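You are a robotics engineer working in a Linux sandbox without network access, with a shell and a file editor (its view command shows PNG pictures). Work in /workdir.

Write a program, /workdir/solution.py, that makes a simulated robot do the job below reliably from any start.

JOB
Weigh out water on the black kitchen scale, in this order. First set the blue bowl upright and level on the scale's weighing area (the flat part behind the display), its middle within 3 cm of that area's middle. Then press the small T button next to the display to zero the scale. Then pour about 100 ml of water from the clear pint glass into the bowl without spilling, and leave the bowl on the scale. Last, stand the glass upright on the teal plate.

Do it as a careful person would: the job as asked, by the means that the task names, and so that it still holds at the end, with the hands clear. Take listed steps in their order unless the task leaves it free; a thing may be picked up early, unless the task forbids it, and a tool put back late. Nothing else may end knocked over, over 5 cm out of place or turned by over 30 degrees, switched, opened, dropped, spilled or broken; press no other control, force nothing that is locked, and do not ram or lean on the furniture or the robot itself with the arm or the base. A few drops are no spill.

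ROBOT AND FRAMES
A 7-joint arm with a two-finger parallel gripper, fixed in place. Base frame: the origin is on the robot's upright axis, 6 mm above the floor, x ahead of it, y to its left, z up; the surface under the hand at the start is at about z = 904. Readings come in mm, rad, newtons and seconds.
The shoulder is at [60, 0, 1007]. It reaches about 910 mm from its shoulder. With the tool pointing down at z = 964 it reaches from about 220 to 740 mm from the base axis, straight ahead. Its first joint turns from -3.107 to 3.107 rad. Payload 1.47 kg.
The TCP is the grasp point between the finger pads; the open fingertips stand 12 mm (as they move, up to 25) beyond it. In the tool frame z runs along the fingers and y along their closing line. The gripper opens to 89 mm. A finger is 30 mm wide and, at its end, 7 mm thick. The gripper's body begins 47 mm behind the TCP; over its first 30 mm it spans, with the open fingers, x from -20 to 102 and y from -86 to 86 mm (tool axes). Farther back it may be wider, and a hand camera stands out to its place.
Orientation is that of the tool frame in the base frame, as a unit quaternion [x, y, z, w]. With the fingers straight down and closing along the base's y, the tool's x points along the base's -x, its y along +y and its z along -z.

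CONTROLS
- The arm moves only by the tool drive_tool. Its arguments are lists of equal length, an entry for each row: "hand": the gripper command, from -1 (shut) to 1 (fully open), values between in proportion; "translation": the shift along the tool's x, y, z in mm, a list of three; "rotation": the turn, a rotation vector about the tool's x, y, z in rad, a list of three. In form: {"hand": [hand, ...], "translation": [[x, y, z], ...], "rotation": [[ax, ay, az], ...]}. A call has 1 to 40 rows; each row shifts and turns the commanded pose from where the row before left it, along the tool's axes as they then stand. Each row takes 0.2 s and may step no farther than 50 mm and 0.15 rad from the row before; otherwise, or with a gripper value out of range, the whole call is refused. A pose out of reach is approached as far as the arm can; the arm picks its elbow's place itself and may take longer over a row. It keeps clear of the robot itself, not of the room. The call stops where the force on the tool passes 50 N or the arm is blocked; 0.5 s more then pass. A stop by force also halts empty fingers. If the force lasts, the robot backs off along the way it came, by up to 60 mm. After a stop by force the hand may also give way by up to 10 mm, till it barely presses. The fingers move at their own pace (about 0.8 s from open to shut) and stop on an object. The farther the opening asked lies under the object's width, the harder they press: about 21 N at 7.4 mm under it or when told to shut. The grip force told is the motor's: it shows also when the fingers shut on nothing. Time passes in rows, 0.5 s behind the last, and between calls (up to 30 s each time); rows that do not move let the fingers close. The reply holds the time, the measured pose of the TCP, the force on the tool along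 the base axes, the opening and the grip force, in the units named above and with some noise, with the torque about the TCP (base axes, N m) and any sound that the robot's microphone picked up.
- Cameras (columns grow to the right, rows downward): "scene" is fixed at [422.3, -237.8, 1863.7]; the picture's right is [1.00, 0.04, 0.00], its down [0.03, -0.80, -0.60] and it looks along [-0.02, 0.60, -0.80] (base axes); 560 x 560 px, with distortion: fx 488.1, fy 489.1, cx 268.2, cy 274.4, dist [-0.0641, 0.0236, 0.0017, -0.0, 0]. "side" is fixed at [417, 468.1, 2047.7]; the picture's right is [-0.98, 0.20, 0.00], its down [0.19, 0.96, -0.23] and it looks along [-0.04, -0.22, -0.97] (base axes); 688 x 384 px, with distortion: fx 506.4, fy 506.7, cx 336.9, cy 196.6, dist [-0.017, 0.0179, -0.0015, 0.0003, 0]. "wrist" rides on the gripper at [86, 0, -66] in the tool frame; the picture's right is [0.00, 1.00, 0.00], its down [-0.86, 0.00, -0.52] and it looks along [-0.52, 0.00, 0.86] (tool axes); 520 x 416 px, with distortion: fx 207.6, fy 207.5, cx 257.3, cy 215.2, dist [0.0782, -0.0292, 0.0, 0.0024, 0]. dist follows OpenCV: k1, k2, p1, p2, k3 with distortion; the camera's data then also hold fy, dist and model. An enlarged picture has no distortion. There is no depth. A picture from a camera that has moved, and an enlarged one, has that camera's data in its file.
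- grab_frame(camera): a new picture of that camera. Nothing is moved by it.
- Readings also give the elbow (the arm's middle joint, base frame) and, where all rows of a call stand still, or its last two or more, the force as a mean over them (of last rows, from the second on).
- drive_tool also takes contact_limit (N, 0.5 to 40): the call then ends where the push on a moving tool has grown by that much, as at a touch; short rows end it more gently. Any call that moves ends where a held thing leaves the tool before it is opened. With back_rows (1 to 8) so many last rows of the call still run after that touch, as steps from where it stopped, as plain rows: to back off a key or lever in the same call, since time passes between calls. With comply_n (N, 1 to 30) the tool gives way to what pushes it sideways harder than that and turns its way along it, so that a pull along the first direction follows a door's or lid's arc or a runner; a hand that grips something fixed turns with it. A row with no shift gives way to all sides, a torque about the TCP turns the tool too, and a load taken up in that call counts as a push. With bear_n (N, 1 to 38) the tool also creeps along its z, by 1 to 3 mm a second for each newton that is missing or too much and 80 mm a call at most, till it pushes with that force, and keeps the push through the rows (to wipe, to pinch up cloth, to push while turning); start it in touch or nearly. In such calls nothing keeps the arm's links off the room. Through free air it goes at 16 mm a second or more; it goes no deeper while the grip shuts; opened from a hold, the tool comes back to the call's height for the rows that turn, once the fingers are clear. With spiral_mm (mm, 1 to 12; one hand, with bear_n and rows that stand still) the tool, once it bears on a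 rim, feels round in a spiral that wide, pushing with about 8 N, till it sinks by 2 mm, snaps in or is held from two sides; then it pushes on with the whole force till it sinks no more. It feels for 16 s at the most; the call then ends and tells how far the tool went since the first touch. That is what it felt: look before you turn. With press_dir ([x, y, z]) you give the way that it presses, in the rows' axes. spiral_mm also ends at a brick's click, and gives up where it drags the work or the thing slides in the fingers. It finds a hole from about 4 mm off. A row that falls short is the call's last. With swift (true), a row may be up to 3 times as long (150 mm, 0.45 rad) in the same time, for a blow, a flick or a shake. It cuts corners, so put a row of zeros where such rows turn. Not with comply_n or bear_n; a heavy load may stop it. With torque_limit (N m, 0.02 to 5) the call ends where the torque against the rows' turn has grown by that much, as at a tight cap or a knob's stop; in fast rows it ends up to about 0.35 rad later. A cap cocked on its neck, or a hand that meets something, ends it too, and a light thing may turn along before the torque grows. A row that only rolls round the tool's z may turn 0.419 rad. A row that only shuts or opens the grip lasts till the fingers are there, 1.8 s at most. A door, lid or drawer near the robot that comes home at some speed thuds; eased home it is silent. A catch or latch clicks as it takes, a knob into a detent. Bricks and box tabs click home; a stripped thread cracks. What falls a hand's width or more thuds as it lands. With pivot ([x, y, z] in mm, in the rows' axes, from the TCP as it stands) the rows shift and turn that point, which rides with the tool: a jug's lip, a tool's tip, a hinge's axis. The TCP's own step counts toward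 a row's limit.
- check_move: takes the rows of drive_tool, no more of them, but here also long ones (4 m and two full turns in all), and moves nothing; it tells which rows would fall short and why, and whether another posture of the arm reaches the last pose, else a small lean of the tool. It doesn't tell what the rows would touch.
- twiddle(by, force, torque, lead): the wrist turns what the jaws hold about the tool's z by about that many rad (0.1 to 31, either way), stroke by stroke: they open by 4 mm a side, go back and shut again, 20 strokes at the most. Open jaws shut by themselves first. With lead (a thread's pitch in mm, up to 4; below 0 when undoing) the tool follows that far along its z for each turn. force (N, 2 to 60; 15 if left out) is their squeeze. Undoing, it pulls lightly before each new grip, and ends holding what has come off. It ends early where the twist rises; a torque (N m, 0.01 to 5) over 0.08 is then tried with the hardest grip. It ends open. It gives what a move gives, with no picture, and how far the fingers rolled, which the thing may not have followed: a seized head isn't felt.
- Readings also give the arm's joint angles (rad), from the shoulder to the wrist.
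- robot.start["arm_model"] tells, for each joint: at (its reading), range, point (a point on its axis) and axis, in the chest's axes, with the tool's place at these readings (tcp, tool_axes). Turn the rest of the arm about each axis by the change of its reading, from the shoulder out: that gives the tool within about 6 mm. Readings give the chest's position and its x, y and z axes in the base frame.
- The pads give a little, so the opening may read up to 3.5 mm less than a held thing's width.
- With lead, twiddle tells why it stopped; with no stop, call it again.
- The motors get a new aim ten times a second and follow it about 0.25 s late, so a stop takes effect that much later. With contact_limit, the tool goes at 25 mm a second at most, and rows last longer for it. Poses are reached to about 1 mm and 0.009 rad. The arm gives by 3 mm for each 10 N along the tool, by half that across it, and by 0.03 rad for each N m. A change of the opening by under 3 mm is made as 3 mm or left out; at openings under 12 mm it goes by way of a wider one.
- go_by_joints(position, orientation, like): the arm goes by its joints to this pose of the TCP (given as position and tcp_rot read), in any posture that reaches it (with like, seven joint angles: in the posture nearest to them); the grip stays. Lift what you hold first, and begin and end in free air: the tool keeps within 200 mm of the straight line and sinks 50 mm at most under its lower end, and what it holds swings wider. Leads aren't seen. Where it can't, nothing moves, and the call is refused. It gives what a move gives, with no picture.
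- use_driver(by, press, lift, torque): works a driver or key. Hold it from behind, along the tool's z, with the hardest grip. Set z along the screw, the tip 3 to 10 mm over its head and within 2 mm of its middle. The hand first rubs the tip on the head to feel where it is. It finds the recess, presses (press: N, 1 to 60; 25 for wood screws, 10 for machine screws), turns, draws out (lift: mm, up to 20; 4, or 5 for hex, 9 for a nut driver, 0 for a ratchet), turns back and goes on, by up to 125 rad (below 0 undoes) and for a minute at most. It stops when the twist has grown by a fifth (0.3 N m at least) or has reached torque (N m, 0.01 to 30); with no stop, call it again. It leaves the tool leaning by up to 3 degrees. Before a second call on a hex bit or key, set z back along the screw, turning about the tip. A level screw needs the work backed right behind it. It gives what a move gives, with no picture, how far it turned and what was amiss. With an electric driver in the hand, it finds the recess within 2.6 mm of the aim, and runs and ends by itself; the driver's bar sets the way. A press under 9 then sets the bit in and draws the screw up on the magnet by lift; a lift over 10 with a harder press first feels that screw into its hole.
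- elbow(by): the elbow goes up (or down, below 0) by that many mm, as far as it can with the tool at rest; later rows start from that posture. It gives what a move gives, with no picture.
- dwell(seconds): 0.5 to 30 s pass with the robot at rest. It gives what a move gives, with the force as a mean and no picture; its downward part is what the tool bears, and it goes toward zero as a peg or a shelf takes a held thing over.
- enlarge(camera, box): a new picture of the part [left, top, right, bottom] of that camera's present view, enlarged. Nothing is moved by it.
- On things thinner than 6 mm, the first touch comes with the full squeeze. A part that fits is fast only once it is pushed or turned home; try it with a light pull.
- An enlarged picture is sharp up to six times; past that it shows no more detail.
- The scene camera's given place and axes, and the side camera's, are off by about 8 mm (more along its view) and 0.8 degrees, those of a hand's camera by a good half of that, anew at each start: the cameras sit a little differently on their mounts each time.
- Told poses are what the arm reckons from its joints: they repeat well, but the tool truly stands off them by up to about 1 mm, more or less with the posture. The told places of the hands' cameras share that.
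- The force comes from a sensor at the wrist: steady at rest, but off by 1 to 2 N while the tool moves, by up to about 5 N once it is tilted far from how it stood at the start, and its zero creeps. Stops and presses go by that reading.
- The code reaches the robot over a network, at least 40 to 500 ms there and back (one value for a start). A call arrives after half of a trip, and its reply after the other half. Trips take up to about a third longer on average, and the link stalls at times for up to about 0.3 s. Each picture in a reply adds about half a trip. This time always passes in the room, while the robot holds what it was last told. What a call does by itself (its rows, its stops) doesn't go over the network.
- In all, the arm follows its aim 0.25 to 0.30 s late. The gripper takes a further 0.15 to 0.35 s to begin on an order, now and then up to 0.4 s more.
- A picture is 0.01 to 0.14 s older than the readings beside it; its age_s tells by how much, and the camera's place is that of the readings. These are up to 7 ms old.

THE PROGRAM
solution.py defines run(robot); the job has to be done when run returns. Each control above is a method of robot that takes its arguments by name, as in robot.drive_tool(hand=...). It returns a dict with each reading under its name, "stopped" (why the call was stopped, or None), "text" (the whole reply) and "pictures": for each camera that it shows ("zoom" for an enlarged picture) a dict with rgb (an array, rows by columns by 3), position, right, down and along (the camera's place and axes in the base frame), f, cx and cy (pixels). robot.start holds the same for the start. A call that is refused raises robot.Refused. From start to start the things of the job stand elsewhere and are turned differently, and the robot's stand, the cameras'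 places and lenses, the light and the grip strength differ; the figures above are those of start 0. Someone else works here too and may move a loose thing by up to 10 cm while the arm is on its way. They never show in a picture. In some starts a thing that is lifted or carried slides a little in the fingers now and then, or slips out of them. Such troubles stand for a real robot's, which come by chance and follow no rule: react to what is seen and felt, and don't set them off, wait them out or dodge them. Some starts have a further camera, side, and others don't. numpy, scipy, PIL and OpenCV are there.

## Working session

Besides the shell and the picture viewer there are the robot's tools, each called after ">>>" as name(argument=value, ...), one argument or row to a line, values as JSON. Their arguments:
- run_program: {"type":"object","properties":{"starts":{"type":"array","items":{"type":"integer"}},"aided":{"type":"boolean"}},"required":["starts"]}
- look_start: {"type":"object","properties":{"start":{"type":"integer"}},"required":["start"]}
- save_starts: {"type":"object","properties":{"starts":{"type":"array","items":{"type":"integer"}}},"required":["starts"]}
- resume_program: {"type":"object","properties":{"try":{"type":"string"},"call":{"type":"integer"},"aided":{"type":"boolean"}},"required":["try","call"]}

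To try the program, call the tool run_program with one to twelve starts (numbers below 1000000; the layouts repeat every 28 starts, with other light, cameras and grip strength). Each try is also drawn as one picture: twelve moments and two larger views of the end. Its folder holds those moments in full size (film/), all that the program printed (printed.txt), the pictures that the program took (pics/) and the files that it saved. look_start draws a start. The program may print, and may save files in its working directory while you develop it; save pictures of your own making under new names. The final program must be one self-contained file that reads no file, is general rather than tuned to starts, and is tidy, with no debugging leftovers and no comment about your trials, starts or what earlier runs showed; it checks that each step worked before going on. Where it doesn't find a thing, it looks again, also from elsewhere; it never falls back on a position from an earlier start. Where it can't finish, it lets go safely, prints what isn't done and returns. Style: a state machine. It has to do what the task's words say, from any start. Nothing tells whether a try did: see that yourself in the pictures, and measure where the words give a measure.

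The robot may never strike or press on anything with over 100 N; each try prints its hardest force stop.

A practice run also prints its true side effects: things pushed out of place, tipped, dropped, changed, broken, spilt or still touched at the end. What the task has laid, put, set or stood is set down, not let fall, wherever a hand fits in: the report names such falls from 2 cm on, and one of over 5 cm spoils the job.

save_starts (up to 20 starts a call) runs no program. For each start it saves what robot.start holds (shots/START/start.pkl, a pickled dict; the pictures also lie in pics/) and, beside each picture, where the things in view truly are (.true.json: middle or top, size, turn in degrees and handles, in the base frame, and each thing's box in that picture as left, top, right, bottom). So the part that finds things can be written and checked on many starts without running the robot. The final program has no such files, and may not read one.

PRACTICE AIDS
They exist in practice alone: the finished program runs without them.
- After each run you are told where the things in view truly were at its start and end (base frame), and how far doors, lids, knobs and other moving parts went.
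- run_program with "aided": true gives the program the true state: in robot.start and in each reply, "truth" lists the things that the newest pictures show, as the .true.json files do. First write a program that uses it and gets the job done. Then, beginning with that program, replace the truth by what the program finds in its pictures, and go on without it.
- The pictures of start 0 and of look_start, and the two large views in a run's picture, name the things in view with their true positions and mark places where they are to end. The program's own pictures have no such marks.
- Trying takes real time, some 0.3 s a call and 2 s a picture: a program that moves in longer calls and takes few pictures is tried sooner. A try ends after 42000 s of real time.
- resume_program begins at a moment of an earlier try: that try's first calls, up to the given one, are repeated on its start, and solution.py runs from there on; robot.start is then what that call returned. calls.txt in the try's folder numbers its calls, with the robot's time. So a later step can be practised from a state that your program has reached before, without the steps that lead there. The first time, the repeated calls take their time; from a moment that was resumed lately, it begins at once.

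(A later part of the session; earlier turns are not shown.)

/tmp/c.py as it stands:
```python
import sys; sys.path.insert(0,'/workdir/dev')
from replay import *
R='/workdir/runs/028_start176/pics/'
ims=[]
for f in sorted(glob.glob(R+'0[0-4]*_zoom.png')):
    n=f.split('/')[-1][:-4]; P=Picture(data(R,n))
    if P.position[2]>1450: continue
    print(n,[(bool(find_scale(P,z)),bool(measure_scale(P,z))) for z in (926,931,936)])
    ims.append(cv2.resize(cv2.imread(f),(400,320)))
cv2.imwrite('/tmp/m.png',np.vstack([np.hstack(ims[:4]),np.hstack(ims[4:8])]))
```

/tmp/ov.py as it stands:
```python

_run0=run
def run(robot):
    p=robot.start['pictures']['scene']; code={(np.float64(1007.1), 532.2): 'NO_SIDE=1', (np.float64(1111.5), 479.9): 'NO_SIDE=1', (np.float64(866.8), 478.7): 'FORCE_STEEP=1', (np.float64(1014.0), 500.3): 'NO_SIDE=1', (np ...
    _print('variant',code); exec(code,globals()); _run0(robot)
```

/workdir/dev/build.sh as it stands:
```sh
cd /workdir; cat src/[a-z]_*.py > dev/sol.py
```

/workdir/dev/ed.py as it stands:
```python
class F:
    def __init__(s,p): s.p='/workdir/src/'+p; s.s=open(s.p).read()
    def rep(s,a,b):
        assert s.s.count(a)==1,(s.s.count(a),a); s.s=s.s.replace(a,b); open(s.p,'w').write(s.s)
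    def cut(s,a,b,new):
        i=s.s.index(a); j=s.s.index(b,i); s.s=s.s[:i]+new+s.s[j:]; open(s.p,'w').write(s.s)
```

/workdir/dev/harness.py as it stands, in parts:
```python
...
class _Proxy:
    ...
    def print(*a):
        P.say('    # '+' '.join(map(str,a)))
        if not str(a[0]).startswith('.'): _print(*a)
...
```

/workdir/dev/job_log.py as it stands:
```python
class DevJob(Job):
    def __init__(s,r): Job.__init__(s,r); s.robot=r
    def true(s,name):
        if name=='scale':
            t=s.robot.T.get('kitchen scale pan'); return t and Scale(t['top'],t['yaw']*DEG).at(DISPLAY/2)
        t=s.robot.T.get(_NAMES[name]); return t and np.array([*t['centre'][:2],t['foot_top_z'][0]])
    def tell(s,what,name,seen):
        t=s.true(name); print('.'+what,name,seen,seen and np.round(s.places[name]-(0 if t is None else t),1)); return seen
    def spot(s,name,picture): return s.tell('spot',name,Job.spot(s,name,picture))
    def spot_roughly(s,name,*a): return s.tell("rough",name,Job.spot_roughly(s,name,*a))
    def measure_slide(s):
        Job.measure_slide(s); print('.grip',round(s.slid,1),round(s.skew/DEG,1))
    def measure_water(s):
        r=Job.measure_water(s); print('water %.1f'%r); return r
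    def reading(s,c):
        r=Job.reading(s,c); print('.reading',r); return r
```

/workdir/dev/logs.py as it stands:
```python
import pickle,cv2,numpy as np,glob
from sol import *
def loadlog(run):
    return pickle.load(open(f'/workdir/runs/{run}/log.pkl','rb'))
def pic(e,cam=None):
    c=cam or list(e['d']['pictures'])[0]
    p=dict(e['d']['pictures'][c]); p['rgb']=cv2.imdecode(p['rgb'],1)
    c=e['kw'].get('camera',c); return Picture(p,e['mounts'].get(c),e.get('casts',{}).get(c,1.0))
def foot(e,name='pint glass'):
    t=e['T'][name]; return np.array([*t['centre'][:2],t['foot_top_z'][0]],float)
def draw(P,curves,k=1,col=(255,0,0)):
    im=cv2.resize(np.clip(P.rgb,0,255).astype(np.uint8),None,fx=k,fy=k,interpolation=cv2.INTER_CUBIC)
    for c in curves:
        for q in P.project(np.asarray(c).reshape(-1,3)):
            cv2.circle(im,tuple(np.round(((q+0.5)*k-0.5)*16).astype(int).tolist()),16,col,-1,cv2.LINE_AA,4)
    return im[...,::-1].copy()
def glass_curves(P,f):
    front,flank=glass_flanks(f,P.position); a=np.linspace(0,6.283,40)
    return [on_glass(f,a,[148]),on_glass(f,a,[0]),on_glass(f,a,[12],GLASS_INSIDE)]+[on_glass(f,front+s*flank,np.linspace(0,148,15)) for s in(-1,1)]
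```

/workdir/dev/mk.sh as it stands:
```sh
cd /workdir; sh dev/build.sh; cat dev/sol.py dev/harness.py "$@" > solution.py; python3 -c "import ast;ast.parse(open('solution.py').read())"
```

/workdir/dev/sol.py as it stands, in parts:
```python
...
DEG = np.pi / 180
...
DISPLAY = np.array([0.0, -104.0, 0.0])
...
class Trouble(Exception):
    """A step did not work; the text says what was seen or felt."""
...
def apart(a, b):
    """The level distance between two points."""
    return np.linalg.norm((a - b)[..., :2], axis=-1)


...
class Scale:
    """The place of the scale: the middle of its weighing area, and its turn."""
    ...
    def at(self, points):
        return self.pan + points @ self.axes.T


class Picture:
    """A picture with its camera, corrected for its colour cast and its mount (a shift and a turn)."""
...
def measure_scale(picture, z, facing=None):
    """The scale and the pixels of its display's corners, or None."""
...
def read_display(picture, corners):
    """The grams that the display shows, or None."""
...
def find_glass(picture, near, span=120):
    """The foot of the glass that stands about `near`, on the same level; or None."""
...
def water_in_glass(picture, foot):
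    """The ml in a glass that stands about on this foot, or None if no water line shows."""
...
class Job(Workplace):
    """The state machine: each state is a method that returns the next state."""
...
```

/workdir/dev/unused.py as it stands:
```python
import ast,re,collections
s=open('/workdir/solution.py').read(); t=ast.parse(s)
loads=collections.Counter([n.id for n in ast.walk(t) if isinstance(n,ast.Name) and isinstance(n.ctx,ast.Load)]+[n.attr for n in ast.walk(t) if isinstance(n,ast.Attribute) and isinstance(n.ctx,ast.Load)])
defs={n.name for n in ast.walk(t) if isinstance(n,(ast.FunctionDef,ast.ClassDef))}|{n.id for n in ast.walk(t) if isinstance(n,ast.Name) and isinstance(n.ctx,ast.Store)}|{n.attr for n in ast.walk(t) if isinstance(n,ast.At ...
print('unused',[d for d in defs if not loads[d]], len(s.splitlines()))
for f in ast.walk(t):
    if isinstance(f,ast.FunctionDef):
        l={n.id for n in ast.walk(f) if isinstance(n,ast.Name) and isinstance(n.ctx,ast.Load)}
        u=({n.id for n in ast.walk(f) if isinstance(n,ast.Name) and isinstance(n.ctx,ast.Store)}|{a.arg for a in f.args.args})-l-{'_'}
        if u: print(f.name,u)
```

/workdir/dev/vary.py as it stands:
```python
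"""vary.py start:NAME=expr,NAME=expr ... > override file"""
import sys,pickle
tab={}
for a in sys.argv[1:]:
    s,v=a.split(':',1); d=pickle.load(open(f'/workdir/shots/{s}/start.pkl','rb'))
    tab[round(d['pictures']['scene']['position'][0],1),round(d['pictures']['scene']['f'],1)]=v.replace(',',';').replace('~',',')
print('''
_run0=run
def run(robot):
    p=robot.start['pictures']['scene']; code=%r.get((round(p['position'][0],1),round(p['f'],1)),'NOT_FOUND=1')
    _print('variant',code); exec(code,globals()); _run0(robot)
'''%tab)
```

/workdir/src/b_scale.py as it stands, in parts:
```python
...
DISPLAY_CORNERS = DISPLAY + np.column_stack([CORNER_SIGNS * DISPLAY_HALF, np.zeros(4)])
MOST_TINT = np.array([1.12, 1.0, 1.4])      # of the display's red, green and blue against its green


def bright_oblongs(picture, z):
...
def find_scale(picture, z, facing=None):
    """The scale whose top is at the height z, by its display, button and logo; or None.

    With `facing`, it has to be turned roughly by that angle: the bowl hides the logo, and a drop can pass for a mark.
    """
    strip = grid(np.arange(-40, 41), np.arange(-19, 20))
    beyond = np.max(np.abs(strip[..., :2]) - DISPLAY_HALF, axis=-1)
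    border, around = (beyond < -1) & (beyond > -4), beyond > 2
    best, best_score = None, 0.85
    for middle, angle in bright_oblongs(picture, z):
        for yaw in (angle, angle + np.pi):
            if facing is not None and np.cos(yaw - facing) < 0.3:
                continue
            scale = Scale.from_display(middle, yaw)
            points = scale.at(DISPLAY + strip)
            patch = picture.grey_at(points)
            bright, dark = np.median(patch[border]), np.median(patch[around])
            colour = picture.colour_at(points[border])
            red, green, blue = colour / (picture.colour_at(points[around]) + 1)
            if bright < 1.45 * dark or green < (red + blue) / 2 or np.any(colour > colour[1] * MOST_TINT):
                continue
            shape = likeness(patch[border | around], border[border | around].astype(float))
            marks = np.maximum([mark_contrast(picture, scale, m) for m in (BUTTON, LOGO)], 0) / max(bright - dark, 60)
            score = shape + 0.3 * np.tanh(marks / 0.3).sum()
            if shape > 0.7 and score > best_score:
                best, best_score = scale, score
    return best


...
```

View /tmp/m.png

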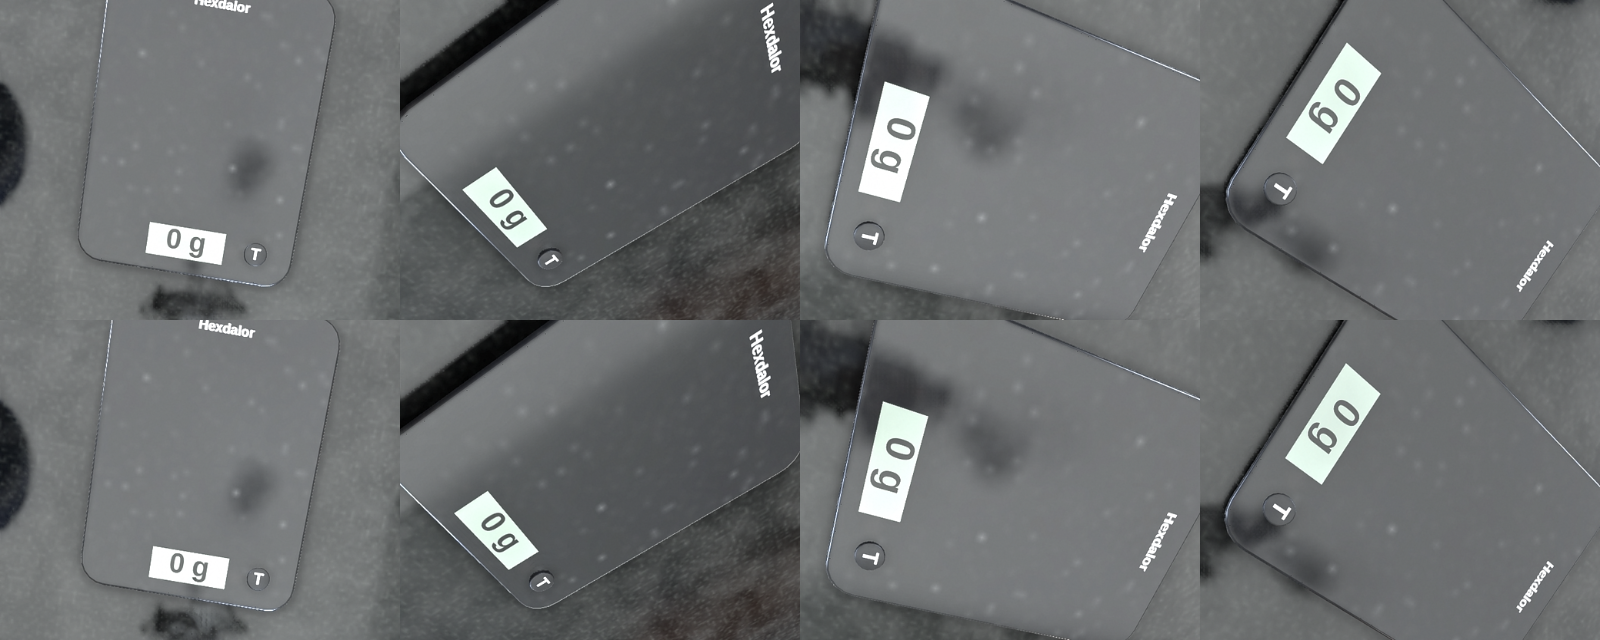

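```bash
cd /workdir; python3 - <<'E'
import sys; sys.path.insert(0,'dev')
from ed import F
F('b_scale.py').rep('''            if bright < 1.45 * dark or green < (red + blue) / 2 or np.any(colour > colour[1] * MOST_TINT):
                continue
''','''            greenish = green > (red + blue) / 2 and np.all(colour <= colour[1] * MOST_TINT)
            if bright < 1.45 * dark or not (greenish or bright > WASHED_OUT):
                continue
''')
F('b_scale.py').rep('''against its green
''','''against its green
WASHED_OUT = 235.0                          # a display this bright may show no colour
''')
E
sh dev/build.sh; python3 /tmp/c.py; cat > dev/t_scale2.py <<'E'
import sys; sys.path.insert(0,'/workdir/dev')
from logs import *
import multiprocessing as mp, os
def one(run):
    L=loadlog(run); out=[]
    for i,e in enumerate(L[:260]):
        if e['name'] in('grab_frame','enlarge') and 'kitchen scale pan' in e['T'] and not e['where'].endswith(('measure_slide','close_in','measure_water')):
            t=e['T']['kitchen scale pan']; S=Scale(t['top'],t['yaw']*DEG); s=find_scale(pic(e),S.pan[2])
            k=-1 if not s else 0 if apart(s.pan,S.pan)<55 else 1 if apart(s.at(DISPLAY),S.at(DISPLAY))<50 else 2
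            out.append((k,run,i,e['where'],e['kw']['camera']))
    return out
if __name__=='__main__':
    runs=[os.path.basename(r) for p in sys.argv[1:] for r in glob.glob('/workdir/runs/%s_*'%p)]
    with mp.Pool(8) as p: R=sum(p.map(one,runs,1),[])
    print(collections.Counter(r[0] for r in R)); [print(r) for r in R if r[0]>0]
E
timeout 560 python3 dev/t_scale2.py 021 024 026 | head -20
```

```text
011_zoom [(True, True), (True, True), (True, True)]
017_zoom [(True, True), (True, True), (True, True)]
021_zoom [(True, True), (True, True), (True, True)]
024_zoom [(True, True), (True, True), (True, True)]
030_zoom [(True, True), (True, True), (True, True)]
036_zoom [(True, True), (True, True), (True, True)]
040_zoom [(True, True), (True, True), (True, True)]
043_zoom [(True, True), (True, True), (True, True)]
Counter({0: 2020, -1: 422, 1: 12})
(1, '021_start123', 95, 'weigh>reading_past_glass>reading', 'wrist')
(1, '021_start117', 94, 'weigh>reading_past_glass>reading', 'wrist')
(1, '021_start117', 95, 'weigh>reading_past_glass>reading', 'wrist')
(1, '021_start117', 100, 'weigh>reading_past_glass>reading', 'wrist')
(1, '021_start115', 141, 'weigh>reading_past_glass>reading', 'wrist')
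(1, '021_start115', 142, 'weigh>reading_past_glass>reading', 'wrist')
(1, '021_start115', 156, 'weigh>reading_past_glass>reading', 'wrist')
(1, '021_start115', 171, 'weigh>reading_past_glass>reading', 'scene')
(1, '024_start119', 105, 'weigh>reading_past_glass>reading', 'wrist')
(1, '024_start29', 249, 'pick_glass>has_moved', 'wrist')
(1, '026_start143', 107, 'weigh>reading_past_glass>reading', 'wrist')
(1, '026_start140', 107, 'check_bowl>locate>look_closely', 'wrist')
```

>>> save_starts(
  starts=[170,176,181,184,185,186,187],
)

```text
shots/170: start.pkl, pics/000_scene.true.json, pics/000_wrist.true.json, pics/000_side.true.json
shots/176: start.pkl, pics/000_scene.true.json, pics/000_wrist.true.json, pics/000_side.true.json
shots/181: start.pkl, pics/000_scene.true.json, pics/000_wrist.true.json, pics/000_side.true.json
shots/184: start.pkl, pics/000_scene.true.json, pics/000_wrist.true.json, pics/000_side.true.json
shots/185: start.pkl, pics/000_scene.true.json, pics/000_wrist.true.json, pics/000_side.true.json
shots/186: start.pkl, pics/000_scene.true.json, pics/000_wrist.true.json, pics/000_side.true.json
shots/187: start.pkl, pics/000_scene.true.json, pics/000_wrist.true.json, pics/000_side.true.json
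```

```bash
cd /workdir; cat > dev/t_gain.py <<'E'
import sys; sys.path.insert(0,'/workdir/dev')
from logs import *
import multiprocessing as mp, os, re
AUG={'id':(1,0,0),'dark':(0.55,0,2),'bright':(1.5,0,0),'blur':(1,1.2,0),'grain':(1,0,7)}
def one(run):
    L=loadlog(run); out=[]; rng=np.random.default_rng(0)
    txt=open(f'/workdir/runs/{run}/log.txt').read().split('\n'); tasks=[]; last=0
    for l in txt:
        m=re.match(r' *(\d+) ',l)
        if m: last=int(m.group(1))
        elif '.spot' in l and 'True' in l: tasks.append((last,l.split()[2],0))
        elif '.reading' in l and 'None' not in l: tasks.append((last,'read',int(l.split()[-1])))
        elif '# water' in l: tasks.append((last,'water',0))
    for i,name,val in tasks[:45]:
        e=L[i]; t=e['T']['kitchen scale pan']; S=Scale(t['top'],t['yaw']*DEG)
        if not e['mounts'] or e['where']=='calibrate': continue
        for k,(g,b,n) in AUG.items():
            P=pic(e); d=dict(P.data); x=d['rgb'].astype(np.float32)
            if b: x=cv2.GaussianBlur(x,(0,0),b)
            d['rgb']=np.clip(x*g+rng.normal(0,n,x.shape),0,255).astype(np.uint8); c=e['kw']['camera']; P=Picture(d,e['mounts'].get(c),e['casts'].get(c,1.))
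            if name=='scale': s=find_scale(P,S.pan[2],S.yaw); ok=bool(s) and apart(s.pan,S.pan)<10
            elif name=='read': f=measure_scale(P,S.pan[2],S.yaw); r=f and read_display(P,f[1]); ok=r==val; name2='misread' if (r is not None and r!=val) else None; out+=[(k,name2,False,run,i)] if name2 else []
            elif name=='water': f=find_glass(P,foot(e),12); w=f is not None and water_in_glass(P,f); ok=bool(w) and abs(w-214.7)<7
            else:
                T=foot(e,{'bowl':'prep bowl','glass':'pint glass','plate':'side plate'}[name])
                f=find_glass(P,T) if name=='glass' else (find_bowl if name=='bowl' else find_plate)(P,T[2]); ok=f is not None and apart(f,T)<12
            out.append((k,name,ok,run,i))
    return out
if __name__=='__main__':
    runs=[os.path.basename(r) for p in sys.argv[1:] for r in glob.glob('/workdir/runs/%s_*'%p)]
    with mp.Pool(8) as p: R=sum(p.map(one,runs,1),[])
    pickle.dump(R,open('/tmp/gain.pkl','wb'))
    for k in AUG: print(k,{n:'%d/%d'%(sum(not r[2] for r in R if r[:2]==(k,n)),sum(r[:2]==(k,n) for r in R)) for n in sorted({r[1] for r in R})})
E
timeout 570 python3 dev/t_gain.py 024 026
```

```text
id {'bowl': '0/177', 'glass': '0/272', 'plate': '0/81', 'read': '0/82', 'scale': '0/90', 'water': '0/22'}
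dark {'bowl': '0/177', 'glass': '0/272', 'plate': '1/81', 'read': '0/82', 'scale': '0/90', 'water': '0/22'}
bright {'bowl': '0/177', 'glass': '0/272', 'plate': '0/81', 'read': '0/82', 'scale': '0/90', 'water': '0/22'}
blur {'bowl': '0/177', 'glass': '0/272', 'plate': '0/81', 'read': '0/82', 'scale': '0/90', 'water': '0/22'}
grain {'bowl': '0/177', 'glass': '0/272', 'plate': '0/81', 'read': '0/82', 'scale': '0/90', 'water': '0/22'}
```

```bash
cd /workdir; cat >> dev/epi.py <<'E'
FORCE_SLANT=0; BOWL_BACK=0
_bg=bowl_grip
def bowl_grip(foot,bearing,*slant):
    return _bg(foot,bearing,max(slant[0],FORCE_SLANT*DEG)) if slant else _bg(foot,bearing)
_pb=Job.place_bowl
def place_bowl(s):
    global BOWL_BACK
    if BOWL_BACK: BOWL_BACK=0; raise Trouble('forced')
    return _pb(s)
Job.place_bowl=place_bowl
E
python3 dev/vary.py "184:FORCE_SLANT=12" "185:FORCE_SLANT=18,NO_SIDE=1" "186:FORCE_SLANT=24" "187:FORCE_SLANT=24,BOWL_BACK=1" "170:FORCE_SLANT=24,NO_SIDE=1" "144:NO_SIDE=1" "154:NO_SIDE=1" "176:NO_SIDE=1,FORCE_SLANT=6" "116:FORCE_SLANT=18" "147:NO_SIDE=1" "25:NO_SIDE=1" > /tmp/ov.py; sh dev/mk.sh dev/job_log.py dev/epi.py /tmp/ov.py
```

```text
(no output)
```

>>> run_program(
  starts=[184,185,186,187,170,144,154,176,181,116],
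  aided=true,
)

```text
start 184: the program ran to its end; ended at 192 s after 133 calls; force stops 0; side effects: none; picture: runs/032_start184/film.png
truly, at the start (base frame, mm): prep bowl middle [131.0, 636.0, 955.0], turned -68.0 degrees; kitchen scale pan top [344.0, 517.0, 937.0], turned -46.0 degrees; kitchen scale tare button middle [308.0, 405.0, 939.0], slid to -0.0 (shut 0.0, open 2.0); pint glass middle [536.0, 167.0, 994.0], turned 55.0 degrees; side plate middle [693.0, 504.0, 929.0], turned 121.0 degrees
truly, at the end (base frame, mm): prep bowl middle [347.0, 518.0, 973.0], turned -93.0 degrees; kitchen scale pan top [344.0, 517.0, 937.0], turned -46.0 degrees; kitchen scale tare button middle [308.0, 405.0, 939.0], slid to -0.0 (shut 0.0, open 2.0); pint glass middle [692.0, 505.0, 1000.0], turned 63.0 degrees; side plate middle [693.0, 504.0, 929.0], turned 121.0 degrees; kitchen scale middle [331.0, 504.0, 928.0], turned -46.0 degrees
truly, parts that move: kitchen scale tare button slides from 0 (shut) to 2 (open) mm: -0 at the start, -0 to 0.9 on the way, -0 at the end; soap dispenser pump slides from 0 (shut) to 13 (open) mm: -0 at the start, -0 to -0 on the way, -0 at the end
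variant FORCE_SLANT=12
water 216.2
The scale shows 98 g.
The scale shows 98 g.
[ WARN:0@904.705] global loadsave.cpp:1063 imwrite_ Unsupported depth image for selected encoder is fallbacked to CV_8U.
real 904 s

start 185: the program ran to its end; ended at 187 s after 150 calls; force stops 0; side effects: none; picture: runs/032_start185/film.png
truly, at the start (base frame, mm): prep bowl middle [178.0, 494.0, 947.0], turned 30.0 degrees; kitchen scale pan top [373.0, 376.0, 930.0], turned -51.0 degrees; kitchen scale tare button middle [326.0, 268.0, 931.0], slid to -0.0 (shut 0.0, open 2.0); pint glass middle [470.0, 225.0, 986.0], turned 126.0 degrees; side plate middle [661.0, 276.0, 922.0], turned -124.0 degrees; kitchen scale middle [359.0, 365.0, 921.0], turned -51.0 degrees
truly, at the end (base frame, mm): prep bowl middle [374.0, 377.0, 965.0], turned 14.0 degrees; kitchen scale pan top [373.0, 376.0, 930.0], turned -51.0 degrees; kitchen scale tare button middle [326.0, 268.0, 931.0], slid to -0.0 (shut 0.0, open 2.0); pint glass middle [659.0, 274.0, 992.0], turned 118.0 degrees; side plate middle [661.0, 276.0, 922.0], turned -124.0 degrees; kitchen scale middle [359.0, 365.0, 921.0], turned -51.0 degrees
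truly, parts that move: kitchen scale tare button slides from 0 (shut) to 2 (open) mm: -0 at the start, -0 to 0.8 on the way, -0 at the end
variant FORCE_SLANT=18;NO_SIDE=1
Trouble: the bowl has been moved.
water 216.6
The scale shows 95 g.
The scale shows 95 g.
[ WARN:0@876.647] global loadsave.cpp:1063 imwrite_ Unsupported depth image for selected encoder is fallbacked to CV_8U.
real 876 s

start 186: the program ran to its end; ended at 323 s after 189 calls; force stops 0; side effects: none; picture: runs/032_start186/film.png
truly, at the start (base frame, mm): prep bowl middle [45.0, 645.0, 942.0], turned 15.0 degrees; kitchen scale pan top [243.0, 521.0, 924.0], turned -44.0 degrees; kitchen scale tare button middle [211.0, 407.0, 925.0], slid to -0.0 (shut 0.0, open 2.0); pint glass middle [495.0, 299.0, 980.0], turned 21.0 degrees; side plate middle [431.0, 680.0, 916.0], turned 19.0 degrees; kitchen scale middle [230.0, 508.0, 915.0], turned -44.0 degrees
truly, at the end (base frame, mm): prep bowl middle [245.0, 522.0, 960.0], turned -7.0 degrees; kitchen scale pan top [243.0, 521.0, 924.0], turned -44.0 degrees; kitchen scale tare button middle [211.0, 407.0, 925.0], slid to -0.0 (shut 0.0, open 2.0); pint glass middle [431.0, 676.0, 986.0], turned 53.0 degrees; side plate middle [431.0, 680.0, 916.0], turned 19.0 degrees; kitchen scale middle [231.0, 508.0, 915.0], turned -44.0 degrees
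truly, parts that move: kitchen scale tare button slides from 0 (shut) to 2 (open) mm: -0 at the start, -0 to 1.5 on the way, -0 at the end; soap dispenser pump slides from 0 (shut) to 13 (open) mm: -0 at the start, -0 to -0 on the way, -0 at the end
variant FORCE_SLANT=24
water 213.6
Trouble: the display cannot be read past the glass.
The scale shows 103 g.
The scale shows 103 g.
[ WARN:0@1096.945] global loadsave.cpp:1063 imwrite_ Unsupported depth image for selected encoder is fallbacked to CV_8U.
real 1097 s

start 187: the program ran to its end; ended at 218 s after 161 calls; force stops 0; side effects: none; picture: runs/032_start187/film.png
truly, at the start (base frame, mm): prep bowl middle [109.0, 555.0, 944.0], turned -44.0 degrees; kitchen scale pan top [337.0, 453.0, 926.0], turned -42.0 degrees; kitchen scale tare button middle [309.0, 339.0, 927.0], slid to -0.0 (shut 0.0, open 2.0); pint glass middle [343.0, 147.0, 983.0], turned 83.0 degrees; side plate middle [781.0, 296.0, 918.0], turned 72.0 degrees; kitchen scale middle [325.0, 439.0, 917.0], turned -42.0 degrees
truly, at the end (base frame, mm): prep bowl middle [340.0, 454.0, 962.0], turned -69.0 degrees; kitchen scale pan top [337.0, 453.0, 926.0], turned -42.0 degrees; kitchen scale tare button middle [309.0, 339.0, 927.0], slid to -0.0 (shut 0.0, open 2.0); pint glass middle [779.0, 291.0, 989.0], turned 41.0 degrees; side plate middle [781.0, 296.0, 918.0], turned 72.0 degrees; kitchen scale middle [325.0, 439.0, 917.0], turned -42.0 degrees
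truly, parts that move: kitchen scale tare button slides from 0 (shut) to 2 (open) mm: -0 at the start, -0 to 1.1 on the way, -0 at the end
variant FORCE_SLANT=24;BOWL_BACK=1
Trouble: forced.
water 216.6
The scale shows 98 g.
The scale shows 98 g.
[ WARN:0@932.607] global loadsave.cpp:1063 imwrite_ Unsupported depth image for selected encoder is fallbacked to CV_8U.
real 932 s

start 170: the program ran to its end; ended at 229 s after 134 calls; force stops 0; side effects: none; picture: runs/032_start170/film.png
truly, at the start (base frame, mm): prep bowl middle [760.0, -399.0, 953.0], turned -5.0 degrees; kitchen scale pan top [545.0, -450.0, 935.0], turned 175.0 degrees; kitchen scale tare button middle [499.0, -341.0, 937.0], slid to -0.0 (shut 0.0, open 2.0); pint glass middle [367.0, -479.0, 992.0], turned -67.0 degrees; side plate middle [478.0, -752.0, 927.0], turned -109.0 degrees
truly, at the end (base frame, mm): prep bowl middle [549.0, -448.0, 971.0], turned 1.0 degrees; kitchen scale pan top [545.0, -450.0, 935.0], turned 175.0 degrees; kitchen scale tare button middle [499.0, -341.0, 937.0], slid to -0.0 (shut 0.0, open 2.0); pint glass middle [479.0, -749.0, 998.0], turned -76.0 degrees; side plate middle [478.0, -752.0, 927.0], turned -109.0 degrees; kitchen scale middle [547.0, -432.0, 926.0], turned 175.0 degrees
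truly, parts that move: kitchen scale tare button slides from 0 (shut) to 2 (open) mm: -0 at the start, -0 to 0.9 on the way, -0 at the end; peninsula second drawer slides from 0 (shut) to 410 (open) mm: 0 at the start, 0 to 0 on the way, 0 at the end
variant FORCE_SLANT=24;NO_SIDE=1
water 216.6
The scale shows 100 g.
The scale shows 100 g.
[ WARN:0@907.979] global loadsave.cpp:1063 imwrite_ Unsupported depth image for selected encoder is fallbacked to CV_8U.
real 908 s

start 144: the program ran to its end; ended at 188 s after 133 calls; force stops 0; side effects: none; picture: runs/032_start144/film.png
truly, at the start (base frame, mm): prep bowl middle [481.0, 492.0, 939.0], turned -171.0 degrees; kitchen scale pan top [568.0, 304.0, 921.0], turned -84.0 degrees; kitchen scale tare button middle [470.0, 239.0, 922.0], slid to -0.0 (shut 0.0, open 2.0); pint glass middle [577.0, -5.0, 977.0], turned 2.0 degrees; side plate middle [899.0, 80.0, 913.0], turned -112.0 degrees
truly, at the end (base frame, mm): prep bowl middle [571.0, 304.0, 957.0], turned 169.0 degrees; kitchen scale pan top [568.0, 305.0, 921.0], turned -84.0 degrees; kitchen scale tare button middle [470.0, 239.0, 922.0], slid to -0.0 (shut 0.0, open 2.0); pint glass middle [896.0, 80.0, 983.0], turned -4.0 degrees; side plate middle [899.0, 80.0, 913.0], turned -112.0 degrees; kitchen scale middle [550.0, 303.0, 912.0], turned -84.0 degrees
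truly, parts that move: kitchen scale tare button slides from 0 (shut) to 2 (open) mm: -0 at the start, -0 to 1.9 on the way, -0 at the end; soap dispenser pump slides from 0 (shut) to 13 (open) mm: -0 at the start, -0 to -0 on the way, -0 at the end
variant NO_SIDE=1
water 215.9
The scale shows 99 g.
The scale shows 99 g.
[ WARN:0@770.291] global loadsave.cpp:1063 imwrite_ Unsupported depth image for selected encoder is fallbacked to CV_8U.
real 770 s

start 154: the program ran to its end; ended at 252 s after 167 calls; force stops 0; side effects: none; picture: runs/032_start154/film.png
truly, at the start (base frame, mm): prep bowl middle [514.0, 267.0, 937.0], turned -83.0 degrees; kitchen scale pan top [603.0, 77.0, 919.0], turned -88.0 degrees; kitchen scale tare button middle [501.0, 18.0, 920.0], slid to -0.0 (shut 0.0, open 2.0); pint glass middle [517.0, -196.0, 975.0], turned -44.0 degrees; side plate middle [871.0, 112.0, 911.0], turned 60.0 degrees
truly, at the end (base frame, mm): prep bowl middle [604.0, 76.0, 955.0], turned -109.0 degrees; kitchen scale pan top [603.0, 77.0, 919.0], turned -88.0 degrees; kitchen scale tare button middle [501.0, 18.0, 920.0], slid to -0.0 (shut 0.0, open 2.0); pint glass middle [872.0, 113.0, 981.0], turned -37.0 degrees; side plate middle [871.0, 112.0, 911.0], turned 60.0 degrees; kitchen scale middle [585.0, 77.0, 910.0], turned -88.0 degrees
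truly, parts that move: kitchen scale tare button slides from 0 (shut) to 2 (open) mm: -0 at the start, -0 to 0.8 on the way, -0 at the end
variant NO_SIDE=1
water 215.1
The scale shows 100 g.
The scale shows 100 g.
[ WARN:0@964.137] global loadsave.cpp:1063 imwrite_ Unsupported depth image for selected encoder is fallbacked to CV_8U.
real 964 s

start 176: the program ran to its end; ended at 219 s after 130 calls; force stops 0; side effects: none; picture: runs/032_start176/film.png
truly, at the start (base frame, mm): prep bowl middle [213.0, 548.0, 954.0], turned -129.0 degrees; kitchen scale pan top [404.0, 387.0, 936.0], turned -49.0 degrees; kitchen scale tare button middle [361.0, 277.0, 937.0], slid to -0.0 (shut 0.0, open 2.0); pint glass middle [555.0, 79.0, 993.0], turned 61.0 degrees; side plate middle [724.0, 347.0, 928.0], turned 144.0 degrees; kitchen scale middle [390.0, 375.0, 927.0], turned -49.0 degrees
truly, at the end (base frame, mm): prep bowl middle [402.0, 390.0, 972.0], turned -152.0 degrees; kitchen scale pan top [404.0, 387.0, 936.0], turned -49.0 degrees; kitchen scale tare button middle [361.0, 277.0, 937.0], slid to -0.0 (shut 0.0, open 2.0); pint glass middle [721.0, 347.0, 999.0], turned 41.0 degrees; side plate middle [724.0, 347.0, 928.0], turned 144.0 degrees; kitchen scale middle [390.0, 375.0, 927.0], turned -49.0 degrees
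truly, parts that move: kitchen scale tare button slides from 0 (shut) to 2 (open) mm: -0 at the start, -0 to 1.5 on the way, -0 at the end
variant NO_SIDE=1;FORCE_SLANT=6
water 214.0
The scale shows 103 g.
The scale shows 103 g.
[ WARN:0@952.152] global loadsave.cpp:1063 imwrite_ Unsupported depth image for selected encoder is fallbacked to CV_8U.
real 952 s

start 181: the program ran to its end; ended at 192 s after 133 calls; force stops 0; side effects: none; picture: runs/032_start181/film.png
truly, at the start (base frame, mm): prep bowl middle [799.0, -375.0, 953.0], turned 150.0 degrees; kitchen scale pan top [576.0, -424.0, 936.0], turned -179.0 degrees; kitchen scale tare button middle [519.0, -321.0, 937.0], slid to -0.0 (shut 0.0, open 2.0); pint glass middle [217.0, -588.0, 992.0], turned -91.0 degrees; side plate middle [434.0, -766.0, 928.0], turned -176.0 degrees
truly, at the end (base frame, mm): prep bowl middle [576.0, -425.0, 971.0], turned 138.0 degrees; kitchen scale pan top [576.0, -424.0, 936.0], turned -179.0 degrees; kitchen scale tare button middle [519.0, -321.0, 937.0], slid to -0.0 (shut 0.0, open 2.0); pint glass middle [433.0, -765.0, 998.0], turned -120.0 degrees; side plate middle [434.0, -766.0, 928.0], turned -176.0 degrees; kitchen scale middle [576.0, -406.0, 927.0], turned -179.0 degrees
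truly, parts that move: kitchen scale tare button slides from 0 (shut) to 2 (open) mm: -0 at the start, -0 to 1.4 on the way, -0 at the end
variant NOT_FOUND=1
water 215.1
The scale shows 102 g.
The scale shows 102 g.
[ WARN:0@865.488] global loadsave.cpp:1063 imwrite_ Unsupported depth image for selected encoder is fallbacked to CV_8U.
real 865 s

start 116: the program ran to its end; ended at 208 s after 133 calls; force stops 0; side effects: none; picture: runs/032_start116/film.png
truly, at the start (base frame, mm): prep bowl middle [744.0, 155.0, 942.0], turned 144.0 degrees; kitchen scale pan top [673.0, -39.0, 925.0], turned -129.0 degrees; kitchen scale tare button middle [557.0, -16.0, 926.0], slid to -0.0 (shut 0.0, open 2.0); pint glass middle [460.0, -264.0, 981.0], turned -43.0 degrees; side plate middle [748.0, -431.0, 916.0], turned -157.0 degrees
truly, at the end (base frame, mm): prep bowl middle [673.0, -42.0, 960.0], turned 125.0 degrees; kitchen scale pan top [673.0, -39.0, 925.0], turned -129.0 degrees; kitchen scale tare button middle [557.0, -16.0, 926.0], slid to -0.0 (shut 0.0, open 2.0); pint glass middle [747.0, -429.0, 987.0], turned -51.0 degrees; side plate middle [748.0, -431.0, 916.0], turned -157.0 degrees; kitchen scale middle [659.0, -27.0, 916.0], turned -129.0 degrees
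truly, parts that move: kitchen scale tare button slides from 0 (shut) to 2 (open) mm: -0 at the start, -0 to 0.8 on the way, -0 at the end; soap dispenser pump slides from 0 (shut) to 13 (open) mm: -0 at the start, -0 to -0 on the way, -0 at the end
variant FORCE_SLANT=18
water 214.4
The scale shows 102 g.
The scale shows 102 g.
[ WARN:0@886.926] global loadsave.cpp:1063 imwrite_ Unsupported depth image for selected encoder is fallbacked to CV_8U.
real 886 s
```

```bash
cd /workdir && sh dev/build.sh && cp dev/sol.py solution.py && wc -l solution.py && awk 'length>120' solution.py; python3 dev/unused.py; ls
```

```text
1515 solution.py
unused ['_'] 1515
dev
pics
runs
shots
solution.py
src
start0
```

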